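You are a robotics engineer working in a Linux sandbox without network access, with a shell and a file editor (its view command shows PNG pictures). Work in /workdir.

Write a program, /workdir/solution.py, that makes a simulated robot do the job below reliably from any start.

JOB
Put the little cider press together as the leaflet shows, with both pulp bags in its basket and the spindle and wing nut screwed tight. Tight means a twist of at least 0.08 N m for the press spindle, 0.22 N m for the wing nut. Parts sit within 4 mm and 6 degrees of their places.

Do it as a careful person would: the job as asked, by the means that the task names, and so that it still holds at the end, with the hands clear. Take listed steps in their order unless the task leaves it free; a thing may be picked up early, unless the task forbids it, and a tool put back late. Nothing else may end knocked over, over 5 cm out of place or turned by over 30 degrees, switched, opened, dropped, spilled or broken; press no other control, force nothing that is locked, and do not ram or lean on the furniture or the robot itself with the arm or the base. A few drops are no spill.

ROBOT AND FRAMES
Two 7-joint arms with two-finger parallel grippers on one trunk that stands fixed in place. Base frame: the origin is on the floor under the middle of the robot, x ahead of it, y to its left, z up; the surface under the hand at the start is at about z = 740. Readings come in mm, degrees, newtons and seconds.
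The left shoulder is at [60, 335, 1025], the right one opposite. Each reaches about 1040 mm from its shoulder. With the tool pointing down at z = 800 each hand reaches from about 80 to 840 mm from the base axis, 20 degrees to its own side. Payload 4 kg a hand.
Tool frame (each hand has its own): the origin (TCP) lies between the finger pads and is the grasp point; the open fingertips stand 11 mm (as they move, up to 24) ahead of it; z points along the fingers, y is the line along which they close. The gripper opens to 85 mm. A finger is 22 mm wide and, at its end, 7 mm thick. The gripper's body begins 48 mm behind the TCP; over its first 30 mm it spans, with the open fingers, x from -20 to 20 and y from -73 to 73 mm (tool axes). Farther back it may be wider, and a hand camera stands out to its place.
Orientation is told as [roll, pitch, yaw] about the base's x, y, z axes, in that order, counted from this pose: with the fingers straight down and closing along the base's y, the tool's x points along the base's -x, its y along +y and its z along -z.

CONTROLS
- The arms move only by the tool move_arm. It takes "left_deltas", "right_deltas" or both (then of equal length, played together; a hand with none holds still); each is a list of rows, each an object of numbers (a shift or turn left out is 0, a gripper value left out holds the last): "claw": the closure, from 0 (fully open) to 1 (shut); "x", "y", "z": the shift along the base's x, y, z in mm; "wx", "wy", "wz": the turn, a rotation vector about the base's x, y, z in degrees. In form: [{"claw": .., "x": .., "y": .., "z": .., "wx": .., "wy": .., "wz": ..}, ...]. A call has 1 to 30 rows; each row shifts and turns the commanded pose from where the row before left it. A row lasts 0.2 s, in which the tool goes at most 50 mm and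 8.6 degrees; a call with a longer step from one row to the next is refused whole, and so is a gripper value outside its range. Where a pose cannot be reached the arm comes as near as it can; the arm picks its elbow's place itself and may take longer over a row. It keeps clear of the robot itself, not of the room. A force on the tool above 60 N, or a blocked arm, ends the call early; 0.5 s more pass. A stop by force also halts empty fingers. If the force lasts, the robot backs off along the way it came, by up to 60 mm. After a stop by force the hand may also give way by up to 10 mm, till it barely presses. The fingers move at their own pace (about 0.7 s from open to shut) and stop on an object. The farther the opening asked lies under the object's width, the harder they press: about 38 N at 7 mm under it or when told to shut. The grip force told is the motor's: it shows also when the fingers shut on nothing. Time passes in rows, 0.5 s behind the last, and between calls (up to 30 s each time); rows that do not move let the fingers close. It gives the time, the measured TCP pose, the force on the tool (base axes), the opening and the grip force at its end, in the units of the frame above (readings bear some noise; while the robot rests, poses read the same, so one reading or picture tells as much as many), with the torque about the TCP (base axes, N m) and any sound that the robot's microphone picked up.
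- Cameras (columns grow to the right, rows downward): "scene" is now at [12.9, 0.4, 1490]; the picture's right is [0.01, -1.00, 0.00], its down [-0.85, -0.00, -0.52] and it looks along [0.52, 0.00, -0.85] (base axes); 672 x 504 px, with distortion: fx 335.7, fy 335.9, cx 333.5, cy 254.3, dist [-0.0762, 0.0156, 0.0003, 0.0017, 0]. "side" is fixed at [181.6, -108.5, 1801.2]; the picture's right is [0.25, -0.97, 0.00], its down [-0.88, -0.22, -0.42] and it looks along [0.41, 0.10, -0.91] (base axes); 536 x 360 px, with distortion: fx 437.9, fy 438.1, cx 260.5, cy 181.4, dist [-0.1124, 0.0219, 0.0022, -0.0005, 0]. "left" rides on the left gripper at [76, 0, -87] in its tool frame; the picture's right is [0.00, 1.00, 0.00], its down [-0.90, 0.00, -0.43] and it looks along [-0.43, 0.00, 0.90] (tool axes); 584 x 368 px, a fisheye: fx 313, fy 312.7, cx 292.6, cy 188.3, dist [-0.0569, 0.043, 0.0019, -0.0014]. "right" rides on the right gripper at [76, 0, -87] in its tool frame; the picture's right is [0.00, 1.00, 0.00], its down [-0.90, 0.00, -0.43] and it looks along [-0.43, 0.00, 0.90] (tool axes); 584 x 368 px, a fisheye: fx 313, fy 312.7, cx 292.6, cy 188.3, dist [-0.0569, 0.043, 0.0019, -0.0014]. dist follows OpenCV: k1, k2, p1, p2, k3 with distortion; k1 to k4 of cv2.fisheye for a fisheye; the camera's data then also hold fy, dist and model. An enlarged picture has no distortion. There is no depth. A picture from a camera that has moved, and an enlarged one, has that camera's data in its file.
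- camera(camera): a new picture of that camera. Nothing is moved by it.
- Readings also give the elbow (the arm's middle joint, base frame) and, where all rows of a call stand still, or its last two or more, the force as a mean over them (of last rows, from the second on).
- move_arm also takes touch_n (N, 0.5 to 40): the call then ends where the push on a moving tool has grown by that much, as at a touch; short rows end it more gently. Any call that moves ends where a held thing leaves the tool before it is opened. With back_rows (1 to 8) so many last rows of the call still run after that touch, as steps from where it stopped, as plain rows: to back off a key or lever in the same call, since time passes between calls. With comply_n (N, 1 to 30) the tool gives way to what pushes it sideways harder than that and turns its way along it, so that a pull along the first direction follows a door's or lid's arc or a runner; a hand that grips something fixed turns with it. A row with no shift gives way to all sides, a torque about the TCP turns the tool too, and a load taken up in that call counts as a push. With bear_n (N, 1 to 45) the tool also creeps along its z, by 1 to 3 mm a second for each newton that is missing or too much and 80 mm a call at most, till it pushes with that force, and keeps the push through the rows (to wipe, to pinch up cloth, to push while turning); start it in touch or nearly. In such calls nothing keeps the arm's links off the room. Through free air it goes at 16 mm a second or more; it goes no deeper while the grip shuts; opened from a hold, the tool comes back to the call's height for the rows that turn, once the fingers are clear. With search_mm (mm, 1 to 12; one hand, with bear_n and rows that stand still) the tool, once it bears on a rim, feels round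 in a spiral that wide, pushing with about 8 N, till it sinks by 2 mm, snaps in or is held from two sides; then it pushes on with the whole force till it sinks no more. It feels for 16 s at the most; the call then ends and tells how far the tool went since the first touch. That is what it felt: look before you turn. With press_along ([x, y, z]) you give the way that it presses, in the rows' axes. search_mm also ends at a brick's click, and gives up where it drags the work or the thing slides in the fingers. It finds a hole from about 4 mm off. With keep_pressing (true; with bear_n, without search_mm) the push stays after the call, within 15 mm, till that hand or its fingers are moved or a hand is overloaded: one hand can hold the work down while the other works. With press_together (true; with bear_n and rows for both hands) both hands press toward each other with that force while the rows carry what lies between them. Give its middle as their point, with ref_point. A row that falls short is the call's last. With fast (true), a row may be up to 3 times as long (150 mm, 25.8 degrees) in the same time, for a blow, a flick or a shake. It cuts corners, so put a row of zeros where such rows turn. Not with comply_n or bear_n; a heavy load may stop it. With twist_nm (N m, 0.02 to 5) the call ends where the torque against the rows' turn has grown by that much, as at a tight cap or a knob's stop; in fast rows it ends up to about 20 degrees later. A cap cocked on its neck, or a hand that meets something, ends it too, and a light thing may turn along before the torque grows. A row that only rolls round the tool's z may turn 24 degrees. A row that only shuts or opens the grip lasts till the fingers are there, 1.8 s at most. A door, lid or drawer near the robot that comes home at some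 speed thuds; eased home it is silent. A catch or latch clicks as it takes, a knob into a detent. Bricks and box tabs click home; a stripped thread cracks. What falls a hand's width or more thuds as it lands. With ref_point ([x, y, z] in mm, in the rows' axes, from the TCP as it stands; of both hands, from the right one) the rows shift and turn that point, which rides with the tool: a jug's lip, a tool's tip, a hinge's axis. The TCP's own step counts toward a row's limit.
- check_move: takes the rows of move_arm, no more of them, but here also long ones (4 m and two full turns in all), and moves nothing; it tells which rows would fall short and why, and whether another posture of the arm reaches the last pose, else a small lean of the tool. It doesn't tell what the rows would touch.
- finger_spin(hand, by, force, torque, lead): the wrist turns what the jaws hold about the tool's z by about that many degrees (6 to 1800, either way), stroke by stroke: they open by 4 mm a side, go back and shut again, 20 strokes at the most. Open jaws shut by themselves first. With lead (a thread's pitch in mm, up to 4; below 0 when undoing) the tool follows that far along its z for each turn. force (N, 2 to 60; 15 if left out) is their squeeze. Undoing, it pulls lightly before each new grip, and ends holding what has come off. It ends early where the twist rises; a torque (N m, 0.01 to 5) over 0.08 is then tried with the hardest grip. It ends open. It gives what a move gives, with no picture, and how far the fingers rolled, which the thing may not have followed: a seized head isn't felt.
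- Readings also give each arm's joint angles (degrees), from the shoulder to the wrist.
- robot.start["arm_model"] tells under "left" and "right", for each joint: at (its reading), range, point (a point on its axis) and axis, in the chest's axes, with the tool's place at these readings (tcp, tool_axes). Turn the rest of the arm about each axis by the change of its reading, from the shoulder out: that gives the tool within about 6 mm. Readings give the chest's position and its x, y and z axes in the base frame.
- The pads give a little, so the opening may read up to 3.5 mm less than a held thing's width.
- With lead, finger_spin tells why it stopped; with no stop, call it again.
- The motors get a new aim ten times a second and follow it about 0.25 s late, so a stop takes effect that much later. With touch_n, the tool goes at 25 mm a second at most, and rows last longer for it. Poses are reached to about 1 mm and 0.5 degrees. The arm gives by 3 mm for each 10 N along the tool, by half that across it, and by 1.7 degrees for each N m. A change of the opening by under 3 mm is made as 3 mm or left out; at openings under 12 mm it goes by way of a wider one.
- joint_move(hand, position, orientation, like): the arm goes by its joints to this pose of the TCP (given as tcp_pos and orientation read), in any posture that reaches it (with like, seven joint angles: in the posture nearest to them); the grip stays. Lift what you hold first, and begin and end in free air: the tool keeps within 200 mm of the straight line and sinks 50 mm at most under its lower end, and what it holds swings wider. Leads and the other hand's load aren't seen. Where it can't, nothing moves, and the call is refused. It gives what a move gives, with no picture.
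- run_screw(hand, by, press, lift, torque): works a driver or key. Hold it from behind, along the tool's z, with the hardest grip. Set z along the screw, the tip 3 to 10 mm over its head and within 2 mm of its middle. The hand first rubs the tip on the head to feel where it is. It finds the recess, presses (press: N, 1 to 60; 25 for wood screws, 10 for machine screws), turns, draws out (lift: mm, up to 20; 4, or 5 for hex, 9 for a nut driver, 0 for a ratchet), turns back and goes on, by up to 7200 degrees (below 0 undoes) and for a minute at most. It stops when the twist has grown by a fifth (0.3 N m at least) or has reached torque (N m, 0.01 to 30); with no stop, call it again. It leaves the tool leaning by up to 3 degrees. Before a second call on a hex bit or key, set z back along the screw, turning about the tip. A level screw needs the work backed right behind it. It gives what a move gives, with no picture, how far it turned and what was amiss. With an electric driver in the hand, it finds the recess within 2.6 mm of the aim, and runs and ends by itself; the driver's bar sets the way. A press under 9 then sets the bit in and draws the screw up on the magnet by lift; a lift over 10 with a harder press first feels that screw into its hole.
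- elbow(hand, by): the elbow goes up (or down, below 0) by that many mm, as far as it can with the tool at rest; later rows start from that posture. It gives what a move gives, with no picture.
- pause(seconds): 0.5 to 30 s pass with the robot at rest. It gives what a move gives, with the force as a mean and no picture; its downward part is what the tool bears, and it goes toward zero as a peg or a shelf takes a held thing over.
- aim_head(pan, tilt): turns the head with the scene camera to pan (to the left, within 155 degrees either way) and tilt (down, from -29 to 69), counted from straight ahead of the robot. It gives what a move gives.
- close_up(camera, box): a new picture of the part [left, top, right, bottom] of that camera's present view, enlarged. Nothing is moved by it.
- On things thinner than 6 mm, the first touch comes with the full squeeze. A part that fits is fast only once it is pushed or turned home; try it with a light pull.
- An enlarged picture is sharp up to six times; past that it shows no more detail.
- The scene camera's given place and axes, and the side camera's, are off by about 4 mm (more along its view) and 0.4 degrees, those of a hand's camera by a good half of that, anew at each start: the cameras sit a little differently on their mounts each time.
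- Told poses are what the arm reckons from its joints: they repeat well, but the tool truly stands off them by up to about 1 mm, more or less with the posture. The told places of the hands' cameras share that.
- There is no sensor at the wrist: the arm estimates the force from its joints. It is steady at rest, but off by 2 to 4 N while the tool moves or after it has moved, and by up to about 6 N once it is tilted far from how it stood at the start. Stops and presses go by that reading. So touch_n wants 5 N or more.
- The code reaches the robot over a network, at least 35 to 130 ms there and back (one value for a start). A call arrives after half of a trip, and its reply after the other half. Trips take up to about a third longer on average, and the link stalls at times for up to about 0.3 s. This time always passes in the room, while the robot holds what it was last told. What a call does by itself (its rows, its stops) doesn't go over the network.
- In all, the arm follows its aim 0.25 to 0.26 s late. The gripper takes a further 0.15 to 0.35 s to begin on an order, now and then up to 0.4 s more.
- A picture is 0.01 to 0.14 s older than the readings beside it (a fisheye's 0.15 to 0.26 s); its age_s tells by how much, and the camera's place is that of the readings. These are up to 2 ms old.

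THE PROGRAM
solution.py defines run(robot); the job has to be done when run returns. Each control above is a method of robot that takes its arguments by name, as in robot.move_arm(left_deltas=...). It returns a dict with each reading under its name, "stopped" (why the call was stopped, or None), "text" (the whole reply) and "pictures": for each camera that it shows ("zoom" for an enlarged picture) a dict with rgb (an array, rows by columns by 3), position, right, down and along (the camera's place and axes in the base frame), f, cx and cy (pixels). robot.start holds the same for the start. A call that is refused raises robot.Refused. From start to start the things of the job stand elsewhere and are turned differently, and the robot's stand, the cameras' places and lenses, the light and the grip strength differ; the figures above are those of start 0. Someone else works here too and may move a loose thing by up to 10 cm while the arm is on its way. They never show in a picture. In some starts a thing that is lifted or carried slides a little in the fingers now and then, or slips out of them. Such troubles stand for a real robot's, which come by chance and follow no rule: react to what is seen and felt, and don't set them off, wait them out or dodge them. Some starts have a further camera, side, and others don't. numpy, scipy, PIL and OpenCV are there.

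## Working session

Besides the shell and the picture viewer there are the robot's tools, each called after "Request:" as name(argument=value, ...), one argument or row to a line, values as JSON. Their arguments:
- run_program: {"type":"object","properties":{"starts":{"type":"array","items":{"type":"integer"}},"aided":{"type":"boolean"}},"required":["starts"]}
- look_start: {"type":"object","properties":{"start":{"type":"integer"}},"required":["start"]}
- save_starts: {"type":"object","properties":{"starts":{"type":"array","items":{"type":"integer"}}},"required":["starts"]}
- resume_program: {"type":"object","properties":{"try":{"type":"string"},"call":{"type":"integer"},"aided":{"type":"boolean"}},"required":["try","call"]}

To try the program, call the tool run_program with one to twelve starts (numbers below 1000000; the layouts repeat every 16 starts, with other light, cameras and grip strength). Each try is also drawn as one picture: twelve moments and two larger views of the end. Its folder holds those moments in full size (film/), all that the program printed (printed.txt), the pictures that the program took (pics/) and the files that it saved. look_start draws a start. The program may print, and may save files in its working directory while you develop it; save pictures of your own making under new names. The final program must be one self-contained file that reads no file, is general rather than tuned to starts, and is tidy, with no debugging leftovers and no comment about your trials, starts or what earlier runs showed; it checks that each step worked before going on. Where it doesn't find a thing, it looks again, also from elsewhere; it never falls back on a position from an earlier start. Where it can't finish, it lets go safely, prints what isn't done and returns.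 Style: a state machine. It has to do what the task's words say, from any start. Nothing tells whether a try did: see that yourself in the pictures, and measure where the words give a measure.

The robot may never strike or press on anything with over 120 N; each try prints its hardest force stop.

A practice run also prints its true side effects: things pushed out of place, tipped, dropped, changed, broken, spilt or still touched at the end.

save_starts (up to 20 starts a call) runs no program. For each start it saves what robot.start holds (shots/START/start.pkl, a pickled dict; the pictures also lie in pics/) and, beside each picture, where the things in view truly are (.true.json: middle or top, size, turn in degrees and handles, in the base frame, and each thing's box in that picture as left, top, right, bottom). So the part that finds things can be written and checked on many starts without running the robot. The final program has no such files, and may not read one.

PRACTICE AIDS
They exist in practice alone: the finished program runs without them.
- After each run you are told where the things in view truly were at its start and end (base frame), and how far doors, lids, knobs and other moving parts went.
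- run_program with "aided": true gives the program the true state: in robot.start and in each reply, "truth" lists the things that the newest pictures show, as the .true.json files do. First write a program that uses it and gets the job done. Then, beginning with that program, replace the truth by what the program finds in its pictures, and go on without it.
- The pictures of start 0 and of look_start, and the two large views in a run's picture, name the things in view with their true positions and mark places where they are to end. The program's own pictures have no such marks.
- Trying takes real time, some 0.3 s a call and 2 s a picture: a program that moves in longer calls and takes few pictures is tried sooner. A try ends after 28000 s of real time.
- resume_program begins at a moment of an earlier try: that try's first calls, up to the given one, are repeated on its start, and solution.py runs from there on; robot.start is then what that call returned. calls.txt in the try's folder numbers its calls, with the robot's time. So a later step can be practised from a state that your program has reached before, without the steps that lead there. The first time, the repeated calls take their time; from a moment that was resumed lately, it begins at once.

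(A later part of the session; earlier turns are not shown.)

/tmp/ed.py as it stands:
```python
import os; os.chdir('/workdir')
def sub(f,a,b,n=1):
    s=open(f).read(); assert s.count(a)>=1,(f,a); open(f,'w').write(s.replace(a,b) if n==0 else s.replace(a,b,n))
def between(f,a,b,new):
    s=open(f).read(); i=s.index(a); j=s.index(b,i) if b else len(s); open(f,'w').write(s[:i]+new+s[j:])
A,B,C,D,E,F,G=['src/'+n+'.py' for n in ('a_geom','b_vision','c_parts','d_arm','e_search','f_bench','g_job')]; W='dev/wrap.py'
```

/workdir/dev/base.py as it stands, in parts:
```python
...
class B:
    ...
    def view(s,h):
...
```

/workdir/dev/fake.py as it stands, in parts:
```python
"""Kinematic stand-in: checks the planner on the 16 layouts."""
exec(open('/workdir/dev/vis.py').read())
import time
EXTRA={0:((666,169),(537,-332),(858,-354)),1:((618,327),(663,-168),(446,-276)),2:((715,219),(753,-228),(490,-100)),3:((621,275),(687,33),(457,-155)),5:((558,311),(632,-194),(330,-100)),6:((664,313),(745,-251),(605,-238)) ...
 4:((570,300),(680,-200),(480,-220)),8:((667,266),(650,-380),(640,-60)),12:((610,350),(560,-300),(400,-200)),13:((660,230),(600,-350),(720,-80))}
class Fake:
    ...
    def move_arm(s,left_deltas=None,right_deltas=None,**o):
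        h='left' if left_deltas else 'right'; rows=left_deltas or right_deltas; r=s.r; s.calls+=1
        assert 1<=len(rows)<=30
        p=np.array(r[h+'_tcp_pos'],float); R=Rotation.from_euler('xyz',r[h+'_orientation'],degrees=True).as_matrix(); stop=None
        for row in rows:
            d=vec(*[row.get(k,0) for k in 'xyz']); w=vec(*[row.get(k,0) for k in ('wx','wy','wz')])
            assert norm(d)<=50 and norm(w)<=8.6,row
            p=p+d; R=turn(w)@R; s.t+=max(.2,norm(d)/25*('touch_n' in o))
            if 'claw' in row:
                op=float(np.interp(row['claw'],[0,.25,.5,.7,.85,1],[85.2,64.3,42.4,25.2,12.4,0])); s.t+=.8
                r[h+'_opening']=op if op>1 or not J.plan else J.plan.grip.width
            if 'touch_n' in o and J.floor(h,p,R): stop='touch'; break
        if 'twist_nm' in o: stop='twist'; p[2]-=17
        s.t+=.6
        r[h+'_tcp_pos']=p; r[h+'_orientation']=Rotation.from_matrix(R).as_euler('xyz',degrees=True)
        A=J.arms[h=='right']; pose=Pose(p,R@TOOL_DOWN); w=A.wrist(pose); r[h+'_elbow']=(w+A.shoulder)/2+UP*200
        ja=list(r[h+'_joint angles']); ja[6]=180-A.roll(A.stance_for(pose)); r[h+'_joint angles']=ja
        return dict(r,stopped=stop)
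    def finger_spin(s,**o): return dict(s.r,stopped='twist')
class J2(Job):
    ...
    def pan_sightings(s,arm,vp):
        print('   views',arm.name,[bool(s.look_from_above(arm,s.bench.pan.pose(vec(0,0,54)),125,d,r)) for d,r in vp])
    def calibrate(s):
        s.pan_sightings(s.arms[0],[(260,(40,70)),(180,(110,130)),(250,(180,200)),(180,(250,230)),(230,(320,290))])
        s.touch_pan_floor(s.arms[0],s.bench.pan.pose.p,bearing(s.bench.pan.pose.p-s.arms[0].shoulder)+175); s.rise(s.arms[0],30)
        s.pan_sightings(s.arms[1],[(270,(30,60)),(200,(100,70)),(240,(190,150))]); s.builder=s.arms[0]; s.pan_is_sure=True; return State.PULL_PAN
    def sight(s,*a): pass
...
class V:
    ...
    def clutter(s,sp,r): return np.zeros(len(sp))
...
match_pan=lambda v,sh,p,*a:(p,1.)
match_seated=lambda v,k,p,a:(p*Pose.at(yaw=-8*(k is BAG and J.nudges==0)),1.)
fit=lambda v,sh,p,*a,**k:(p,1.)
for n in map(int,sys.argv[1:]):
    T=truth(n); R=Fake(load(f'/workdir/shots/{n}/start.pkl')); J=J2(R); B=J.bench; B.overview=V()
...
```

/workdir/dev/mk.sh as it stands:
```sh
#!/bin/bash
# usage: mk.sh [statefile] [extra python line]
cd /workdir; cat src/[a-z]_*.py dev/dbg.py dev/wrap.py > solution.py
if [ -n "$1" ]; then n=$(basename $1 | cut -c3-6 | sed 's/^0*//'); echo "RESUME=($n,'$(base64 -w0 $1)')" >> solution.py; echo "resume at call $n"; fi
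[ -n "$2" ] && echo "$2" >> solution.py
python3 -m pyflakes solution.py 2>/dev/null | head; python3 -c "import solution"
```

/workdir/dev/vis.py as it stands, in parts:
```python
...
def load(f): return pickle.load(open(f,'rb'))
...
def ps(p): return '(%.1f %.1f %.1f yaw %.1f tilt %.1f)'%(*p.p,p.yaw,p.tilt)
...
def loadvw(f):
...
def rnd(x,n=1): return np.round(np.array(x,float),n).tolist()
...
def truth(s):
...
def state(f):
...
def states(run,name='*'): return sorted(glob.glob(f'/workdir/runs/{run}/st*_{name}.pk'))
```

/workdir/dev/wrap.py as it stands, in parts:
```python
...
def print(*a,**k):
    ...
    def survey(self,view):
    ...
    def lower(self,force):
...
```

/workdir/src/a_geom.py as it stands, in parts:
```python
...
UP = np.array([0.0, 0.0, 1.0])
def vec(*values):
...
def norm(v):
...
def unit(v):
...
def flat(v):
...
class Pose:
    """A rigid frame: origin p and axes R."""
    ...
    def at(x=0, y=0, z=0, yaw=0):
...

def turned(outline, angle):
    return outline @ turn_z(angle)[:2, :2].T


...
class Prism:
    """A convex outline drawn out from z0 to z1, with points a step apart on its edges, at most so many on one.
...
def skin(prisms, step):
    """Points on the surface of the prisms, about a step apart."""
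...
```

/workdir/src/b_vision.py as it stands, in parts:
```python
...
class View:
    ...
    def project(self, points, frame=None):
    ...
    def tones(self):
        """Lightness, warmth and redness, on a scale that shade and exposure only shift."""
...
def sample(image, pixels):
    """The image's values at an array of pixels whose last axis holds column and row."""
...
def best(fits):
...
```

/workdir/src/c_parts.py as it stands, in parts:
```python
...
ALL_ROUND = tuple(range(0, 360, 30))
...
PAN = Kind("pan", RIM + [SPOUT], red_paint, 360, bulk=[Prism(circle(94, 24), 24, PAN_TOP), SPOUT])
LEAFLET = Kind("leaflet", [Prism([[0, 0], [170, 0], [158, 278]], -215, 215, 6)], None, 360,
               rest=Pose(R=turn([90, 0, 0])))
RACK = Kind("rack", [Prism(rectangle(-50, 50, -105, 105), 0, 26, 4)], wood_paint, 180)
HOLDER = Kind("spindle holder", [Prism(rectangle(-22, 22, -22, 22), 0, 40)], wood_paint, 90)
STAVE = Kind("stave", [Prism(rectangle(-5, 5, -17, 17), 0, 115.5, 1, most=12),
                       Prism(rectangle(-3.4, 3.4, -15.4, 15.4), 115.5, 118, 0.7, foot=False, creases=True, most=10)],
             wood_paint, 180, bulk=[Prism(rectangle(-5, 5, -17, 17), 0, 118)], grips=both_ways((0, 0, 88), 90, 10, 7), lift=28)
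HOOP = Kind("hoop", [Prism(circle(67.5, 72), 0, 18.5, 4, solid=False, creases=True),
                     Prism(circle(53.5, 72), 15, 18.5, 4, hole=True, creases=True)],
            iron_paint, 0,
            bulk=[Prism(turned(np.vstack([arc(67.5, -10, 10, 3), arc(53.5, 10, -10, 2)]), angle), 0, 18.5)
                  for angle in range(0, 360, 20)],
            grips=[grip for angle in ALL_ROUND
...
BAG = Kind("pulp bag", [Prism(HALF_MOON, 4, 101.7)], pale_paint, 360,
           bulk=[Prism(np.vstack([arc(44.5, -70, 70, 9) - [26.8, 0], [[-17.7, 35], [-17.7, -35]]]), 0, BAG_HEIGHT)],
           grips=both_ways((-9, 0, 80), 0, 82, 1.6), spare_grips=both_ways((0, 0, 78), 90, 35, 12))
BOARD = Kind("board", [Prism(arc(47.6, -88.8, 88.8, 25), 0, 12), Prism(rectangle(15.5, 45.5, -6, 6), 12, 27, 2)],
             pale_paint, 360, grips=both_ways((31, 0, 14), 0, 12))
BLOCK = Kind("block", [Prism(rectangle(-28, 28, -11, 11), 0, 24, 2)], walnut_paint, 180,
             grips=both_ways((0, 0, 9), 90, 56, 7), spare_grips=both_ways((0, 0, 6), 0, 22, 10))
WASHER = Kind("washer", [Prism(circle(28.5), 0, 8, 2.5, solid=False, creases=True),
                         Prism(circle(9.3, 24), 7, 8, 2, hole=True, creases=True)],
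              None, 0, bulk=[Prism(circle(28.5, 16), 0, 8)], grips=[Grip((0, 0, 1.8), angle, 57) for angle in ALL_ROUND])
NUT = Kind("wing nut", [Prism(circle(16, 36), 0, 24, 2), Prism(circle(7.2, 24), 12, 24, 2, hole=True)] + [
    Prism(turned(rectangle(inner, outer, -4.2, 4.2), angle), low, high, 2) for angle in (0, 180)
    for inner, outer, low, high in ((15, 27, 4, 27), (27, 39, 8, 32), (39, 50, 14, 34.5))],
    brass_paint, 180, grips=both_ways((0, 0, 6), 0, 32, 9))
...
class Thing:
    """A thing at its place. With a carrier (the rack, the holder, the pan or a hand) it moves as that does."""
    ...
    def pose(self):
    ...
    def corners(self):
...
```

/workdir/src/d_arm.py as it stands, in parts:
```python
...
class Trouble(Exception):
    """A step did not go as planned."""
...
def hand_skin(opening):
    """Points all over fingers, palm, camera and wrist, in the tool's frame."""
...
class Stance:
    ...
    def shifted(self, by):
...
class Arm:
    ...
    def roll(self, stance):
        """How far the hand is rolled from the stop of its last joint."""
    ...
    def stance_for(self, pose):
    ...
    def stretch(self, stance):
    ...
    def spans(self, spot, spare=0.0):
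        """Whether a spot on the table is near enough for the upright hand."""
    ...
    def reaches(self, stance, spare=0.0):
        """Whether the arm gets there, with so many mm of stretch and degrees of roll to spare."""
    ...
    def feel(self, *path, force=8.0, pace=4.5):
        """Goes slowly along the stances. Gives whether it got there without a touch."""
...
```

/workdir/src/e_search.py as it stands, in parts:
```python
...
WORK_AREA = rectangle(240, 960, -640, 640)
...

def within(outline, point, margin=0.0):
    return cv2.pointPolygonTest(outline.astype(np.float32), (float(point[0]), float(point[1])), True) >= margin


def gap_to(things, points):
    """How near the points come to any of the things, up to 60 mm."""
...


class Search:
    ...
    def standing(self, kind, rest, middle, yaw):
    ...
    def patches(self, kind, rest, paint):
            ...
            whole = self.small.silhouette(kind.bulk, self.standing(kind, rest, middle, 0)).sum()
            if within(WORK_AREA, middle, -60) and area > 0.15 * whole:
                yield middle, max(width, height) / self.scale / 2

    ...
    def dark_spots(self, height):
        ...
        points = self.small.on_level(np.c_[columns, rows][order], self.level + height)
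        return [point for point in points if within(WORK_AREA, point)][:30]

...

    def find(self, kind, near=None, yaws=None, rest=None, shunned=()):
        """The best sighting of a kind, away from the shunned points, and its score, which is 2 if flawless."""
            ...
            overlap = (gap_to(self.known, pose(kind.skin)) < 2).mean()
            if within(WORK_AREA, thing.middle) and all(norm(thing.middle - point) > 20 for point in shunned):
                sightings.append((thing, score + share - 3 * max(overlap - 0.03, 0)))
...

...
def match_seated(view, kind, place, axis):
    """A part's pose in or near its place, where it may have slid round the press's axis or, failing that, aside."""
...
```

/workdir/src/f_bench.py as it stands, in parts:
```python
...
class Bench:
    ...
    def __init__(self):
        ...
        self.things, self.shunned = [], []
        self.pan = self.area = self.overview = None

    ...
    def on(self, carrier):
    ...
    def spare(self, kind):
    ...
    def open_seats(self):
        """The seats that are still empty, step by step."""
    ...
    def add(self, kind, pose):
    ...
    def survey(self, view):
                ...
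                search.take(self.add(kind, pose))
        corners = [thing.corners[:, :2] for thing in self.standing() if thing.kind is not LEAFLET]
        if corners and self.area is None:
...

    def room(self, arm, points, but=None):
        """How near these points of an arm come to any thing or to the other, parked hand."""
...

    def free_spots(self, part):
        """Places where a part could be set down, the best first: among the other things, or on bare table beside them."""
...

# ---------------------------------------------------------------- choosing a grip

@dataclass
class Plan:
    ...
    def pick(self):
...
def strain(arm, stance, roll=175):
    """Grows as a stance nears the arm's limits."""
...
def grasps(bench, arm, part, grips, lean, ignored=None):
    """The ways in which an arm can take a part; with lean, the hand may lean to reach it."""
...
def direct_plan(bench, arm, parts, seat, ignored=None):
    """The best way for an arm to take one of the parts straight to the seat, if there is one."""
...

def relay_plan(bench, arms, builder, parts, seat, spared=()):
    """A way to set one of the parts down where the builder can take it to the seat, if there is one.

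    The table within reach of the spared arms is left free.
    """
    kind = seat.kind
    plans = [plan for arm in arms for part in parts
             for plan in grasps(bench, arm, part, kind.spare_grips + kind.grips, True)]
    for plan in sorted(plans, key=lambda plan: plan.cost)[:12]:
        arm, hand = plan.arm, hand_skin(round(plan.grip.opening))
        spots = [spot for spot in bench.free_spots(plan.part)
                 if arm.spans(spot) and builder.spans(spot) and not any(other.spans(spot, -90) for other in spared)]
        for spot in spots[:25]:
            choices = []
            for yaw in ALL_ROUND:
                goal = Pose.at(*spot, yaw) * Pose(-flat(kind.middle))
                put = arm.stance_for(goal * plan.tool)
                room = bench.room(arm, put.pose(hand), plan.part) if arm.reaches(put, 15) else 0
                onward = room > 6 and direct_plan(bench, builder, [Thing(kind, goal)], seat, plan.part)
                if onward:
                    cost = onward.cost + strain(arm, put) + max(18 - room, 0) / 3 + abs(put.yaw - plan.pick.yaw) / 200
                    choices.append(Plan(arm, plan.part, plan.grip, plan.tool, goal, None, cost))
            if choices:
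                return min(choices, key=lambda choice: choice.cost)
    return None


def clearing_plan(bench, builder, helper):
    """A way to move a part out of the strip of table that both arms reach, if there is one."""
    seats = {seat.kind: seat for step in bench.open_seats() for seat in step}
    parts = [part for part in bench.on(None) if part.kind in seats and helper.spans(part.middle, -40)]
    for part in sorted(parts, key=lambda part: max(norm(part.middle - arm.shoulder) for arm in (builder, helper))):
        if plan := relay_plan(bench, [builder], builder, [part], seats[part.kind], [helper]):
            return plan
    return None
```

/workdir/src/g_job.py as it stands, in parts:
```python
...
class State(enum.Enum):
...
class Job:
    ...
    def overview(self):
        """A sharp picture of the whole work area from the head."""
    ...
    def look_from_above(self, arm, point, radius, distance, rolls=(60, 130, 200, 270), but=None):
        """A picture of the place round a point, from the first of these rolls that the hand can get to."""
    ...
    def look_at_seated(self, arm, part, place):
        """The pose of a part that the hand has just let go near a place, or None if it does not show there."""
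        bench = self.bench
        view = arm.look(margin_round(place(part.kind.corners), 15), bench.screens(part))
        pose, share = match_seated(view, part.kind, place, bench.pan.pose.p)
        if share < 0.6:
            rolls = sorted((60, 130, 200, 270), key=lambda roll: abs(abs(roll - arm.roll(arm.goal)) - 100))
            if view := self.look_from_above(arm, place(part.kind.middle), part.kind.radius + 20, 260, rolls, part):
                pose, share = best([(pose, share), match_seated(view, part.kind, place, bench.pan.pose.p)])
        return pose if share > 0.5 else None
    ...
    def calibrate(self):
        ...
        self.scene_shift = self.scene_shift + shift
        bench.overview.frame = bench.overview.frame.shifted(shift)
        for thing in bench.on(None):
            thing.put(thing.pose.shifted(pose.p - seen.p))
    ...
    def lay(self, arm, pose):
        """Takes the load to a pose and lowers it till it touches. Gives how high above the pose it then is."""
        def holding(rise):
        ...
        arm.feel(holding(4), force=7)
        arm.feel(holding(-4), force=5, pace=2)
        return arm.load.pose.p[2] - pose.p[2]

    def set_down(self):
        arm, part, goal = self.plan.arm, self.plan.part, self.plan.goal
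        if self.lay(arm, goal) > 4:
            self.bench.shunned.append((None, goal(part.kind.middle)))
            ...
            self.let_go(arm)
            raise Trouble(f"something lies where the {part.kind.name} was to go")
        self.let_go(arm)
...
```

```bash
cd /workdir; cat > /tmp/p9.py <<'E'
exec(open('/tmp/ed.py').read())
sub(A,'''def turned(outline, angle):''','''def hull(points):
    """The convex outline of points, seen from above."""
    return cv2.convexHull(np.ascontiguousarray(points[:, :2], np.float32))[:, 0].astype(float)


def inset(outline, points):
    """How far the points lie inside a convex outline, seen from above."""
    normals = unit((np.roll(outline, -1, 0) - outline)[:, ::-1] * [1, -1])
    return ((normals * outline).sum(1) - points[..., :2] @ normals.T).min(-1)


def turned(outline, angle):''')
between(E,'def within(outline','def gap_to','')
sub(E,'within(WORK_AREA, middle, -60)','inset(WORK_AREA, middle) > -60')
sub(E,'if within(WORK_AREA, point)]','if inset(WORK_AREA, point) > 0]')
sub(E,'within(WORK_AREA, thing.middle) and','inset(WORK_AREA, thing.middle) > 0 and')
sub(E,'''    def find(self, kind, near''','''    def table_front(self, nearest):
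        """The x of the table's front edge: the first long line before the nearest thing, or else that thing's x."""
        points = np.moveaxis(np.mgrid[nearest + 10:nearest - 150:-2.5, -350:351:10, 0:1], 0, -1)[:, :, 0] + UP * self.level
        light = sample(self.view.tones(), self.view.project(points))[..., 0]
        lines = np.flatnonzero(np.median(np.abs(light[2:] - light[:-2]), 1) > 0.05)
        return points[lines[0] + 1, 0, 0] if len(lines) else nearest

    def find(self, kind, near''')
between(F,'        corners = [thing.corners[:, :2] for','    def room(','''        corners = [thing.corners for thing in self.standing() if thing.kind is not LEAFLET]
        if corners:
            outline = hull(np.vstack(corners + [self.area] * (self.area is not None)))
            front = search.table_front(np.vstack(corners)[:, 0].min())
            self.area = hull(np.vstack([outline, outline * [0, 1] + [front, 0]]).clip([front, -np.inf]))

''')
sub(F,"outline = hull(np.vstack(corners + [self.area] * (self.area is not None)))","outline = np.vstack([hull(np.vstack(corners)), self.area])")
sub(F,"self.pan = self.area = self.overview = None","self.area = np.zeros((0, 2))\n        self.pan = self.overview = None")
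between(F,'    def free_spots(','\n# ---------------------------------------------------------------- choosing a grip','''    def free_poses(self, part, allowed):
        """Poses in which a part could be set down on the allowed spots of the table, the best first."""
        kind = part.kind
        grid = [vec(*p, self.level) for p in np.mgrid[260:900:20, -500:500:20].reshape(2, -1).T]
        spots = np.array([spot for spot in grid if inset(self.area, spot) > 25 and allowed(spot)])
        if not len(spots):
            return []
        foot = skin([Prism(hull(kind.corners - kind.middle), 4, 4)], 12)
        radius = np.linalg.norm(foot, axis=1).max()
        costs = 100 * self.overview.clutter(spots, radius + 10) + np.linalg.norm(spots - part.middle, axis=1) / 40
        for sort, point in self.shunned:
            costs += 50 * (sort is None) * (np.linalg.norm(spots - point, axis=1) < 2 * radius)
        poses = []
        for yaw in ALL_ROUND:
            points = spots[:, None] + Pose.at(yaw=yaw)(foot)
            gaps = gap_to(self.standing(part), points.reshape(-1, 3)).reshape(points.shape[:2])
            gaps = np.minimum(gaps, inset(self.area, points) - 8).min(1).clip(None, 45)
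            poses += [(cost - gap, Pose.at(*spot, yaw) * Pose(-flat(kind.middle)))
                      for spot, cost, gap in zip(spots, costs, gaps) if gap > 8]
        return [pose for _, pose in sorted(poses, key=lambda pair: pair[0])]

''')
between(F,'def relay_plan(','def clearing_plan(','''def relay_plan(bench, arms, builder, parts, seat, spared=()):
    """A way to set one of the parts down where the builder can take it to the seat, if there is one.

    The table within reach of the spared arms is left free.
    """
    kind = seat.kind

    @functools.cache
    def goals(arm, part):
        return bench.free_poses(part, lambda spot: arm.spans(spot) and builder.spans(spot)
                                and not any(other.spans(spot, -90) for other in spared))

    @functools.cache
    def onward(part, goal):
        return direct_plan(bench, builder, [Thing(kind, goal)], seat, part)

    def choices(plan):
        arm, part, hand = plan.arm, plan.part, hand_skin(round(plan.grip.opening))
        puts = ((goal, arm.stance_for(goal * plan.tool)) for goal in goals(arm, part))
        for goal, put in itertools.islice(((goal, put) for goal, put in puts if arm.reaches(put, 15)), 200):
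            room = bench.room(arm, put.pose(hand), part)
            if room > 6 and onward(part, goal):
                cost = strain(arm, put) + max(18 - room, 0) / 3 + abs(put.yaw - plan.pick.yaw) / 200
                yield replace(plan, goal=goal, cost=cost + onward(part, goal).cost)

    plans = [plan for arm in arms for part in parts
             for plan in grasps(bench, arm, part, kind.spare_grips + kind.grips, True)]
    for plan in sorted(plans, key=lambda plan: plan.cost)[:12]:
        if found := list(itertools.islice(choices(plan), 12)):
            return min(found, key=lambda choice: choice.cost)
    return None


''')
sub(G,'''        if share < 0.6:
            rolls = sorted''','''        if share < 0.6 or part.kind is BAG:
            rolls = sorted''')
sub(G,"pose, share = best([(pose, share), match_seated(","pose, share = best([(pose, min(share, 0.55)), match_seated(")
sub(G,'''        """The pose of a part that the hand has just let go near a place, or None if it does not show there."""''',
'''        """The pose of a part that the hand has just let go near a place, or None if it does not show there.

        A bag's turn shows only from the side.
        """''')
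sub(G,'''        """Takes the load to a pose and lowers it till it touches. Gives how high above the pose it then is."""''',
'''        """Takes the load to a pose and lowers it till it touches. Gives whether it found the table there."""''')
sub(G,'''        arm.feel(holding(-4), force=5, pace=2)
        return arm.load.pose.p[2] - pose.p[2]''','''        return not arm.feel(holding(-9), force=5, pace=2) and arm.load.pose.p[2] < pose.p[2] + 4''')
sub(G,"if self.lay(arm, goal) > 4:","if not self.lay(arm, goal):")
sub(G,'raise Trouble(f"something lies where the {part.kind.name} was to go")','raise Trouble(f"there is no bare table where the {part.kind.name} was to go")')
sub(G,"        bench.overview.frame = bench.overview.frame.shifted(shift)\n","        bench.overview.frame, bench.area = bench.overview.frame.shifted(shift), bench.area + shift[:2]\n")
E
python3 /tmp/p9.py; grep -n "within(" src/*.py
cat > /tmp/r7.py <<'E'
exec(open('/workdir/dev/vis.py').read())
import time
for run in ('029_start62','029_start48','033_start16'):
  j=state(states(run,'CHOOSE')[-1]); b=j.bench
  b.overview=loadvw(sorted(glob.glob(f'runs/{run}/v*_survey.vw'))[-1])[0]
  b.area=np.array(b.area,float); b.survey(b.overview); print(run,np.round(b.area).tolist())
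  seat=b.open_seats()[0][0]; bl,he=j.arms
  for k in range(5):
    t=time.time(); parts=b.spare(seat.kind)
    p=direct_plan(b,bl,parts,seat) or relay_plan(b,j.arms,bl,parts,seat) or clearing_plan(b,bl,he)
    print(p and (p.arm.name,p.part.kind.name,ps(p.part.pose),ps(p.goal),bool(p.seat),p.grip,p.cost),time.time()-t)
    if not p or p.seat: break
    p.part.put(p.goal)
E
timeout 500 python3 /tmp/r7.py
```

```text
029_start62 [[898.0, -338.0], [822.0, 457.0], [819.0, 468.0], [814.0, 479.0], [807.0, 489.0], [799.0, 497.0], [789.0, 504.0], [778.0, 509.0], [767.0, 512.0], [755.0, 513.0], [424.0, 513.0], [424.0, -365.0], [793.0, -365.0], [842.0, -364.0], [850.0, -363.0], [852.0, -363.0], [855.0, -362.0]]
('left', 'board', '(533.3 -101.2 740.2 yaw -69.1 tilt 0.0)', '(675.7 340.0 740.2 yaw 0.0 tilt 0.0)', False, Grip(tip=(31, 0, 14), yaw=180, width=12, gap=8.0), np.float64(2.9641293753086746)) 4.222419023513794
('left', 'block', '(742.1 -67.1 740.2 yaw 86.8 tilt 0.0)', '(700.0 440.0 740.2 yaw 150.0 tilt 0.0)', False, Grip(tip=(0, 0, 9), yaw=90, width=56, gap=7), np.float64(3.007346694368733)) 3.9687206745147705
('left', 'washer', '(594.8 -321.1 740.2 yaw 0.0 tilt 0.0)', '(640.0 260.0 740.2 yaw 60.0 tilt 0.0)', False, Grip(tip=(0, 0, 1.8), yaw=120, width=57, gap=8.0), np.float64(1.7336141487299466)) 4.564492702484131
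None 3.851966619491577
029_start48 [[878.0, -356.0], [755.0, 295.0], [752.0, 307.0], [747.0, 317.0], [740.0, 327.0], [732.0, 335.0], [722.0, 342.0], [712.0, 347.0], [700.0, 350.0], [544.0, 365.0], [530.0, 366.0], [374.0, 366.0], [374.0, -506.0], [669.0, -506.0], [675.0, -505.0], [681.0, -505.0], [687.0, -503.0], [692.0, -500.0], [698.0, -497.0], [869.0, -376.0], [876.0, -367.0]]Traceback (most recent call last):
  File "/tmp/r7.py", line 7, in <module>
    seat=b.open_seats()[0][0]; bl,he=j.arms
         ~~~~~~~~~~~~~~^^^
IndexError: list index out of range
```

```bash
cd /workdir; cat > /tmp/r9.py <<'E'
exec(open('/workdir/dev/vis.py').read())
run='029_start62'
j=state(states(run,'CHOOSE')[-1]); b=j.bench
b.overview=loadvw(sorted(glob.glob(f'runs/{run}/v*_survey.vw'))[-1])[0]
b.area=np.array(b.area,float); b.survey(b.overview)
for t in b.on(None): print(t.kind.name,ps(t.pose))
seat=b.open_seats()[0][0]; bl,he=j.arms; part=b.spare(BAG)[0]
for arm in j.arms:
    pl=list(grasps(b,arm,part,BAG.spare_grips+BAG.grips,True)); print(arm.name,[(p.grip.yaw,round(p.cost,1),round(norm(p.pick.lean))) for p in pl])
    gs=b.free_poses(part,lambda s:arm.spans(s) and bl.spans(s)); print(len(gs))
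    for p in pl:
        r=[(g,arm.stance_for(g*p.tool)) for g in gs]; r=[x for x in r if arm.reaches(x[1],15)]
        ro=[b.room(arm,put.pose(hand_skin(round(p.grip.opening))),part) for g,put in r]
        print(' reach',len(r),'room',sum(x>6 for x in ro),'onward',sum(bool(direct_plan(b,bl,[Thing(BAG,g)],seat,part)) for (g,_),x in zip(r,ro) if x>6))
print(seat.pose.p,ps(b.pan.pose))
for g in BAG.grips:
    put=bl.stance_for(b.pan.pose*seat.pose.shifted(UP*seat.release)*g.tool); print(bl.roll(put),bl.stretch(put),bl.reaches(put,6),b.room(bl,put.shifted(UP*3).pose(hand_skin(round(g.opening))),part))
E
timeout 500 python3 /tmp/r9.py
```

```text
pan (608.6 66.8 740.2 yaw -82.1 tilt 0.0)
rack (543.7 309.2 740.2 yaw 0.5 tilt 0.0)
leaflet (903.7 108.8 740.2 yaw -6.0 tilt 90.0)
spindle holder (718.8 214.9 740.2 yaw 0.1 tilt 0.0)
pulp bag (732.6 -299.8 740.2 yaw -20.5 tilt 0.0)
board (584.3 -198.2 740.2 yaw -95.0 tilt 0.0)
board (533.3 -101.2 740.2 yaw -69.1 tilt 0.0)
block (742.1 -67.1 740.2 yaw 86.8 tilt 0.0)
block (796.4 -163.5 740.2 yaw 13.0 tilt 0.0)
wing nut (848.1 -347.4 740.2 yaw 15.1 tilt 0.0)
washer (594.8 -321.1 740.2 yaw 0.0 tilt 0.0)
left []
2408
right [(90, np.float64(1.7), 0), (270, np.float64(1.2), 0), (0, np.float64(6.3), 0), (180, np.float64(5.2), 0)]
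1091
 reach 921 room 267 onward 0
 reach 909 room 257 onward 0
 reach 911 room 275 onward 0
 reach 904 room 280 onward 0
[-27.   0.  36.] (608.6 66.8 740.2 yaw -82.1 tilt 0.0)
122.51905233585312 628.6911899409324 True 0.0
302.51905233585313 628.6911899409324 True 0.0
```

```bash
cd /workdir; sed -i "s/seat=b.open_seats()\[0\]\[0\];/seat=b.open_seats()[0][0]; print(seat.release); seat.release=42.5;/; s/'029_start48',//" /tmp/r7.py; timeout 500 python3 /tmp/r7.py | cut -c1-250
```

```text
029_start62 [[898.0, -338.0], [822.0, 457.0], [819.0, 468.0], [814.0, 479.0], [807.0, 489.0], [799.0, 497.0], [789.0, 504.0], [778.0, 509.0], [767.0, 512.0], [755.0, 513.0], [424.0, 513.0], [424.0, -365.0], [793.0, -365.0], [842.0, -364.0], [850.0, -
32.5
('right', 'pulp bag', '(732.6 -299.8 740.2 yaw -20.5 tilt 0.0)', '(480.0 -40.0 740.2 yaw 0.0 tilt 0.0)', False, Grip(tip=(0, 0, 78), yaw=270, width=35, gap=12), np.float64(7.465483615568736)) 0.3825814723968506
('left', 'pulp bag', '(480.0 -40.0 740.2 yaw 0.0 tilt 0.0)', '(-27.0 0.0 36.0 yaw 180.0 tilt 0.0)', True, Grip(tip=(-9, 0, 80), yaw=180, width=82, gap=1.6), np.float64(6.946913210062782)) 0.007711648941040039
033_start16 [[892.0, -360.0], [773.0, 292.0], [770.0, 303.0], [765.0, 314.0], [758.0, 324.0], [753.0, 329.0], [745.0, 338.0], [735.0, 344.0], [724.0, 349.0], [713.0, 353.0], [543.0, 367.0], [443.0, 368.0], [377.0, 368.0], [377.0, -508.0], [680.0, -50
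42.5
('right', 'pulp bag', '(737.0 -205.7 739.6 yaw -135.4 tilt 0.0)', '(420.0 100.0 739.6 yaw -150.0 tilt 0.0)', False, Grip(tip=(0, 0, 78), yaw=270, width=35, gap=12), np.float64(7.130276579522425)) 0.3884084224700928
('left', 'pulp bag', '(420.0 100.0 739.6 yaw -150.0 tilt 0.0)', '(27.0 0.0 36.0 yaw 0.0 tilt 0.0)', True, Grip(tip=(-9, 0, 80), yaw=0, width=82, gap=1.6), np.float64(6.0955533961389055)) 0.006595134735107422
```

```bash
cd /workdir; python3 - <<'E'
s=open('dev/fake.py').read()
s=s.replace("J.nudges==0","J.corrections==0 and RUNS%3==0").replace("s.builder=s.arms[0];","s.builder,s.helper=s.arms;")
s=s.replace("if 'twist_nm' in o: stop='twist'","if 'twist_nm' in o: stop='torque twist'").replace("p[2]-=17","p[2]-=17*('bear_n' in o)")
s=s.replace("        return dict(r,stopped=stop)","        return dict(r,stopped=stop)")
i=s.index("for n in map(int")
s=s[:i]+'''def layout(n):
    T=truth(n); c=np.mean([p.p for k,p in T if k=='stave'],0)
    L=[(dict(pan=PAN,hoop=HOOP,bag=BAG,board=BOARD,block=BLOCK)[k],p) for k,p in T if k!='stave']
    return [(RACK,Pose.at(c[0],c[1],740))]+L+[(k,Pose.at(*p,740,n*37*(k is NUT))) for k,p in zip((HOLDER,NUT,WASHER),EXTRA[n])]
ALL=[layout(n) for n in range(16)]
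def random_layout(seed):
    g=np.random.default_rng(seed); a,b=ALL[g.integers(16)],ALL[g.integers(16)]; d=a[0][1].p-b[0][1].p
    rel=np.array([(p*Pose(k.middle)).p-L[0][1].p for L in ALL for k,p in L if k in (BAG,BOARD,BLOCK,NUT,WASHER)])[:,:2]; H=hull(rel)
    out=[(k,p.shifted(d)*Pose.at(yaw=g.uniform(0,360)*(k is PAN))) for k,p in b if k in (RACK,PAN,HOOP,HOLDER)]
    c=a[0][1].p
    for k in (BAG,BAG,BOARD,BOARD,BLOCK,BLOCK,NUT,WASHER):
        for _ in range(3000):
            xy=g.uniform(rel.min(0),rel.max(0)); p=Pose.at(*(c[:2]+xy),740,g.uniform(0,360))*Pose(-flat(k.middle))
            far=min(norm(flat(p(k.middle)-vec(60,s*335,0))) for s in (1,-1))
            if inset(H,xy)>0 and far<FAR[k] and p(k.corners)[:,0].min()>c[0]-115 and gap_to([Thing(*o) for o in out],p(k.skin)).min()>GAP: break
        out.append((k,p))
    return out
FAR={k:max(min(norm(flat(p(k.middle)-vec(60,s*335,0))) for s in (1,-1)) for L in ALL for q,p in L if q in (BAG,BOARD,BLOCK,NUT,WASHER)) for k in (BAG,BOARD,BLOCK,NUT,WASHER)}
GAP=28
if sys.argv[1]=='stats':
    print(FAR[BAG]); print(sorted(round(gap_to([Thing(*o) for o in L if o[1] is not p],p(k.skin)).min()) for L in ALL for k,p in L if k in FAR)); print([(rnd(L[0][1].p[:2],0),[rnd(p.p[:2]-L[0][1].p[:2],0) for k,p in L if k is PAN]) for L in ALL]); sys.exit()
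RUNS=0
for n in map(int,sys.argv[1:]):
    RUNS+=1; L=ALL[n] if n<16 else random_layout(n); R=Fake(load(f'/workdir/shots/{n%16}/start.pkl')); J=J2(R); B=J.bench; B.overview=V()
    for k,p in L: B.add(k,p)
    c=L[0][1].p; o=hull(np.vstack([t.corners for t in B.things])); B.area=hull(np.vstack([o,o*[0,1]+[c[0]-120,0]]))
    B.add(LEAFLET,Pose.at(c[0]+360,c[1]-250,740)*LEAFLET.rest)
    st=State.SURVEY; log=[]; t0=time.time(); bad=''
    for i in range(200):
        if st is State.END: break
        J.st=st.name.lower()
        try: nx=getattr(J,J.st)()
        except Trouble as e:
            bad='TROUBLE %s %s %s pan %s'%(J.st,e,[ps(t.pose) for t in B.spare(B.open_seats()[0][0].kind)][:2] if B.open_seats() else '',ps(B.pan.pose)); break
        if st is State.CHOOSE and nx is State.PICK and J.plan.part.kind is not STAVE:
            P=J.plan; log.append('%s:%s%s'%(P.part.kind.name[-5:],P.arm.name[0],'' if P.seat else '>(%.0f,%.0f)L%.0f'%(*P.goal.p[:2],norm(P.pick.lean))))
        st=nx
    print(n,bad or 'ok','%.0fs cpu %.0f'%(R.t,time.time()-t0),' '.join(l for l in log if '>' in l),flush=True)
'''
s=s.replace("        print('   views',arm.name,[bool(s.look_from_above(arm,s.bench.pan.pose(vec(0,0,54)),125,d,r)) for d,r in vp])","        ok=[bool(s.look_from_above(arm,s.bench.pan.pose(vec(0,0,54)),125,d,r)) for d,r in vp]\n        if sum(ok)<.6*len(ok): raise Trouble('views %s %s'%(arm.name,ok))")
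s=s.replace("import time\n","import time,builtins\ndef print(*a,**k):\n    if not str(a[0]).startswith('The press'): builtins.print(*a,**k)\n",1)
open('dev/fake.py','w').write(s)
E
timeout 100 python3 dev/fake.py stats; (timeout 500 python3 dev/fake.py 0 1 2 3 4 5 6 7 > /tmp/f1.txt 2>&1 &) ; timeout 500 python3 dev/fake.py 8 9 10 11 12 13 14 15 > /tmp/f2.txt 2>&1; sleep 15; cat /tmp/f1.txt /tmp/f2.txt
```

```text
805.2080476497983
[17, 18, 19, 21, 22, 24, 26, 26, 27, 28, 28, 28, 29, 29, 29, 29, 29, 29, 30, 31, 32, 32, 32, 33, 33, 33, 33, 34, 34, 34, 36, 36, 36, 39, 40, 40, 42, 44, 44, 60, 60, 60, 60, 60, 60, 60, 60, 60, 60, 60, 60, 60, 60, 60, 60, 60, 60, 60, 60, 60, 60, 60, 60, 60, 60, 60, 60, 60, 60, 60, 60, 60, 60, 60, 60, 60, 60, 60, 60, 60, 60, 60, 60, 60, 60, 60, 60, 60, 60, 60, 60, 60, 60, 60, 60, 60, 60, 60, 60, 60, 60, 60, 60, 60, 60, 60, 60, 60, 60, 60, 60, 60, 60, 60, 60, 60, 60, 60, 60, 60, 60, 60, 60, 60, 60, 60, 60, 60]
[([494.0, 260.0], [[41.0, -281.0]]), ([442.0, 410.0], [[70.0, -240.0]]), ([544.0, 310.0], [[146.0, -229.0]]), ([444.0, 360.0], [[54.0, -271.0]]), ([394.0, 360.0], [[125.0, -248.0]]), ([394.0, 410.0], [[104.0, -302.0]]), ([494.0, 410.0], [[99.0, -248.0]]), ([492.0, 310.0], [[178.0, -219.0]]), ([492.0, 360.0], [[96.0, -256.0]]), ([494.0, 310.0], [[131.0, -235.0]]), ([442.0, 410.0], [[40.0, -247.0]]), ([544.0, 460.0], [[56.0, -266.0]]), ([444.0, 460.0], [[13.0, -275.0]]), ([494.0, 310.0], [[86.0, -267.0]]), ([542.0, 310.0], [[65.0, -243.0]]), ([494.0, 410.0], [[3.0, -209.0]])]
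0 ok 934s cpu 13 p bag:r>(520,-180)L0 p bag:l>(680,60)L10 board:r>(484,-220)L0 block:r>(520,-180)L0 block:r>(520,-180)L2 asher:r>(500,-200)L15 g nut:r>(500,-200)L0
1 ok 799s cpu 9 board:r>(552,-181)L0 asher:r>(420,-240)L0 g nut:r>(580,-120)L0
2 ok 1022s cpu 12 p bag:r>(600,-80)L0 p bag:r>(580,-80)L17 board:r>(556,-100)L0 board:r>(621,-68)L0 block:r>(520,-180)L0 block:r>(580,-120)L0 g nut:r>(580,-120)L0
3 ok 910s cpu 12 p bag:r>(600,-100)L0 p bag:r>(620,-60)L8 board:r>(552,-79)L0 board:r>(581,-132)L0 block:r>(560,-140)L0 block:r>(560,-140)L0
4 ok 817s cpu 9 p bag:r>(560,-140)L0 block:r>(380,-260)L0 g nut:r>(580,-120)L0
5 ok 904s cpu 12 p bag:r>(440,-240)L0 board:r>(440,-264)L0 block:r>(620,-60)L0 g nut:r>(560,-140)L0
6 ok 821s cpu 9 p bag:r>(460,-220)L0 p bag:l>(680,400)L10 asher:r>(540,-160)L0 g nut:r>(600,-100)L0
7 ok 903s cpu 10 p bag:r>(460,100)L0 p bag:r>(460,100)L0 block:r>(460,-220)L0 block:r>(520,-140)L0 asher:r>(500,-180)L0
8 ok 888s cpu 10 p bag:r>(500,-80)L0 board:r>(484,-220)L0 block:r>(460,-220)L0 block:r>(540,-160)L0 g nut:r>(500,-200)L0
9 ok 887s cpu 10 p bag:r>(460,120)L0 p bag:r>(460,80)L10 board:r>(481,-152)L0 block:r>(520,-180)L0 block:r>(520,-180)L0
10 ok 816s cpu 10 board:r>(621,-112)L0 asher:r>(540,-160)L0
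11 ok 887s cpu 11 p bag:l>(640,0)L10 board:r>(539,-132)L0 block:r>(580,-120)L0 asher:r>(660,0)L7 g nut:r>(620,-60)L0
12 ok 774s cpu 7 block:r>(620,-60)L0 g nut:r>(520,-180)L0
13 ok 895s cpu 11 p bag:r>(460,-220)L0 block:r>(560,-140)L0 asher:r>(560,-140)L0 g nut:r>(500,-200)L0
14 ok 941s cpu 12 p bag:r>(500,-60)L0 p bag:l>(720,300)L15 board:r>(564,-160)L0 block:r>(580,-120)L8 block:r>(600,-100)L3 asher:r>(540,-160)L0 g nut:r>(580,-120)L11
15 ok 885s cpu 10 p bag:r>(600,-80)L0 board:r>(504,-200)L0 block:r>(540,-160)L0 asher:r>(580,-120)L0 g nut:r>(640,-40)L5
```

```bash
cd /workdir; sed -i 's/^GAP=28/GAP=18/' dev/fake.py; cp -r src /tmp/src_bak6; dev/mk.sh "" "LIMIT_S=5400; MAXTR=6"; (nice -n 19 timeout 2400 python3 dev/fake.py $(seq 100 220) > /tmp/f3.txt 2>&1 &)
```

```text
(no output)
```

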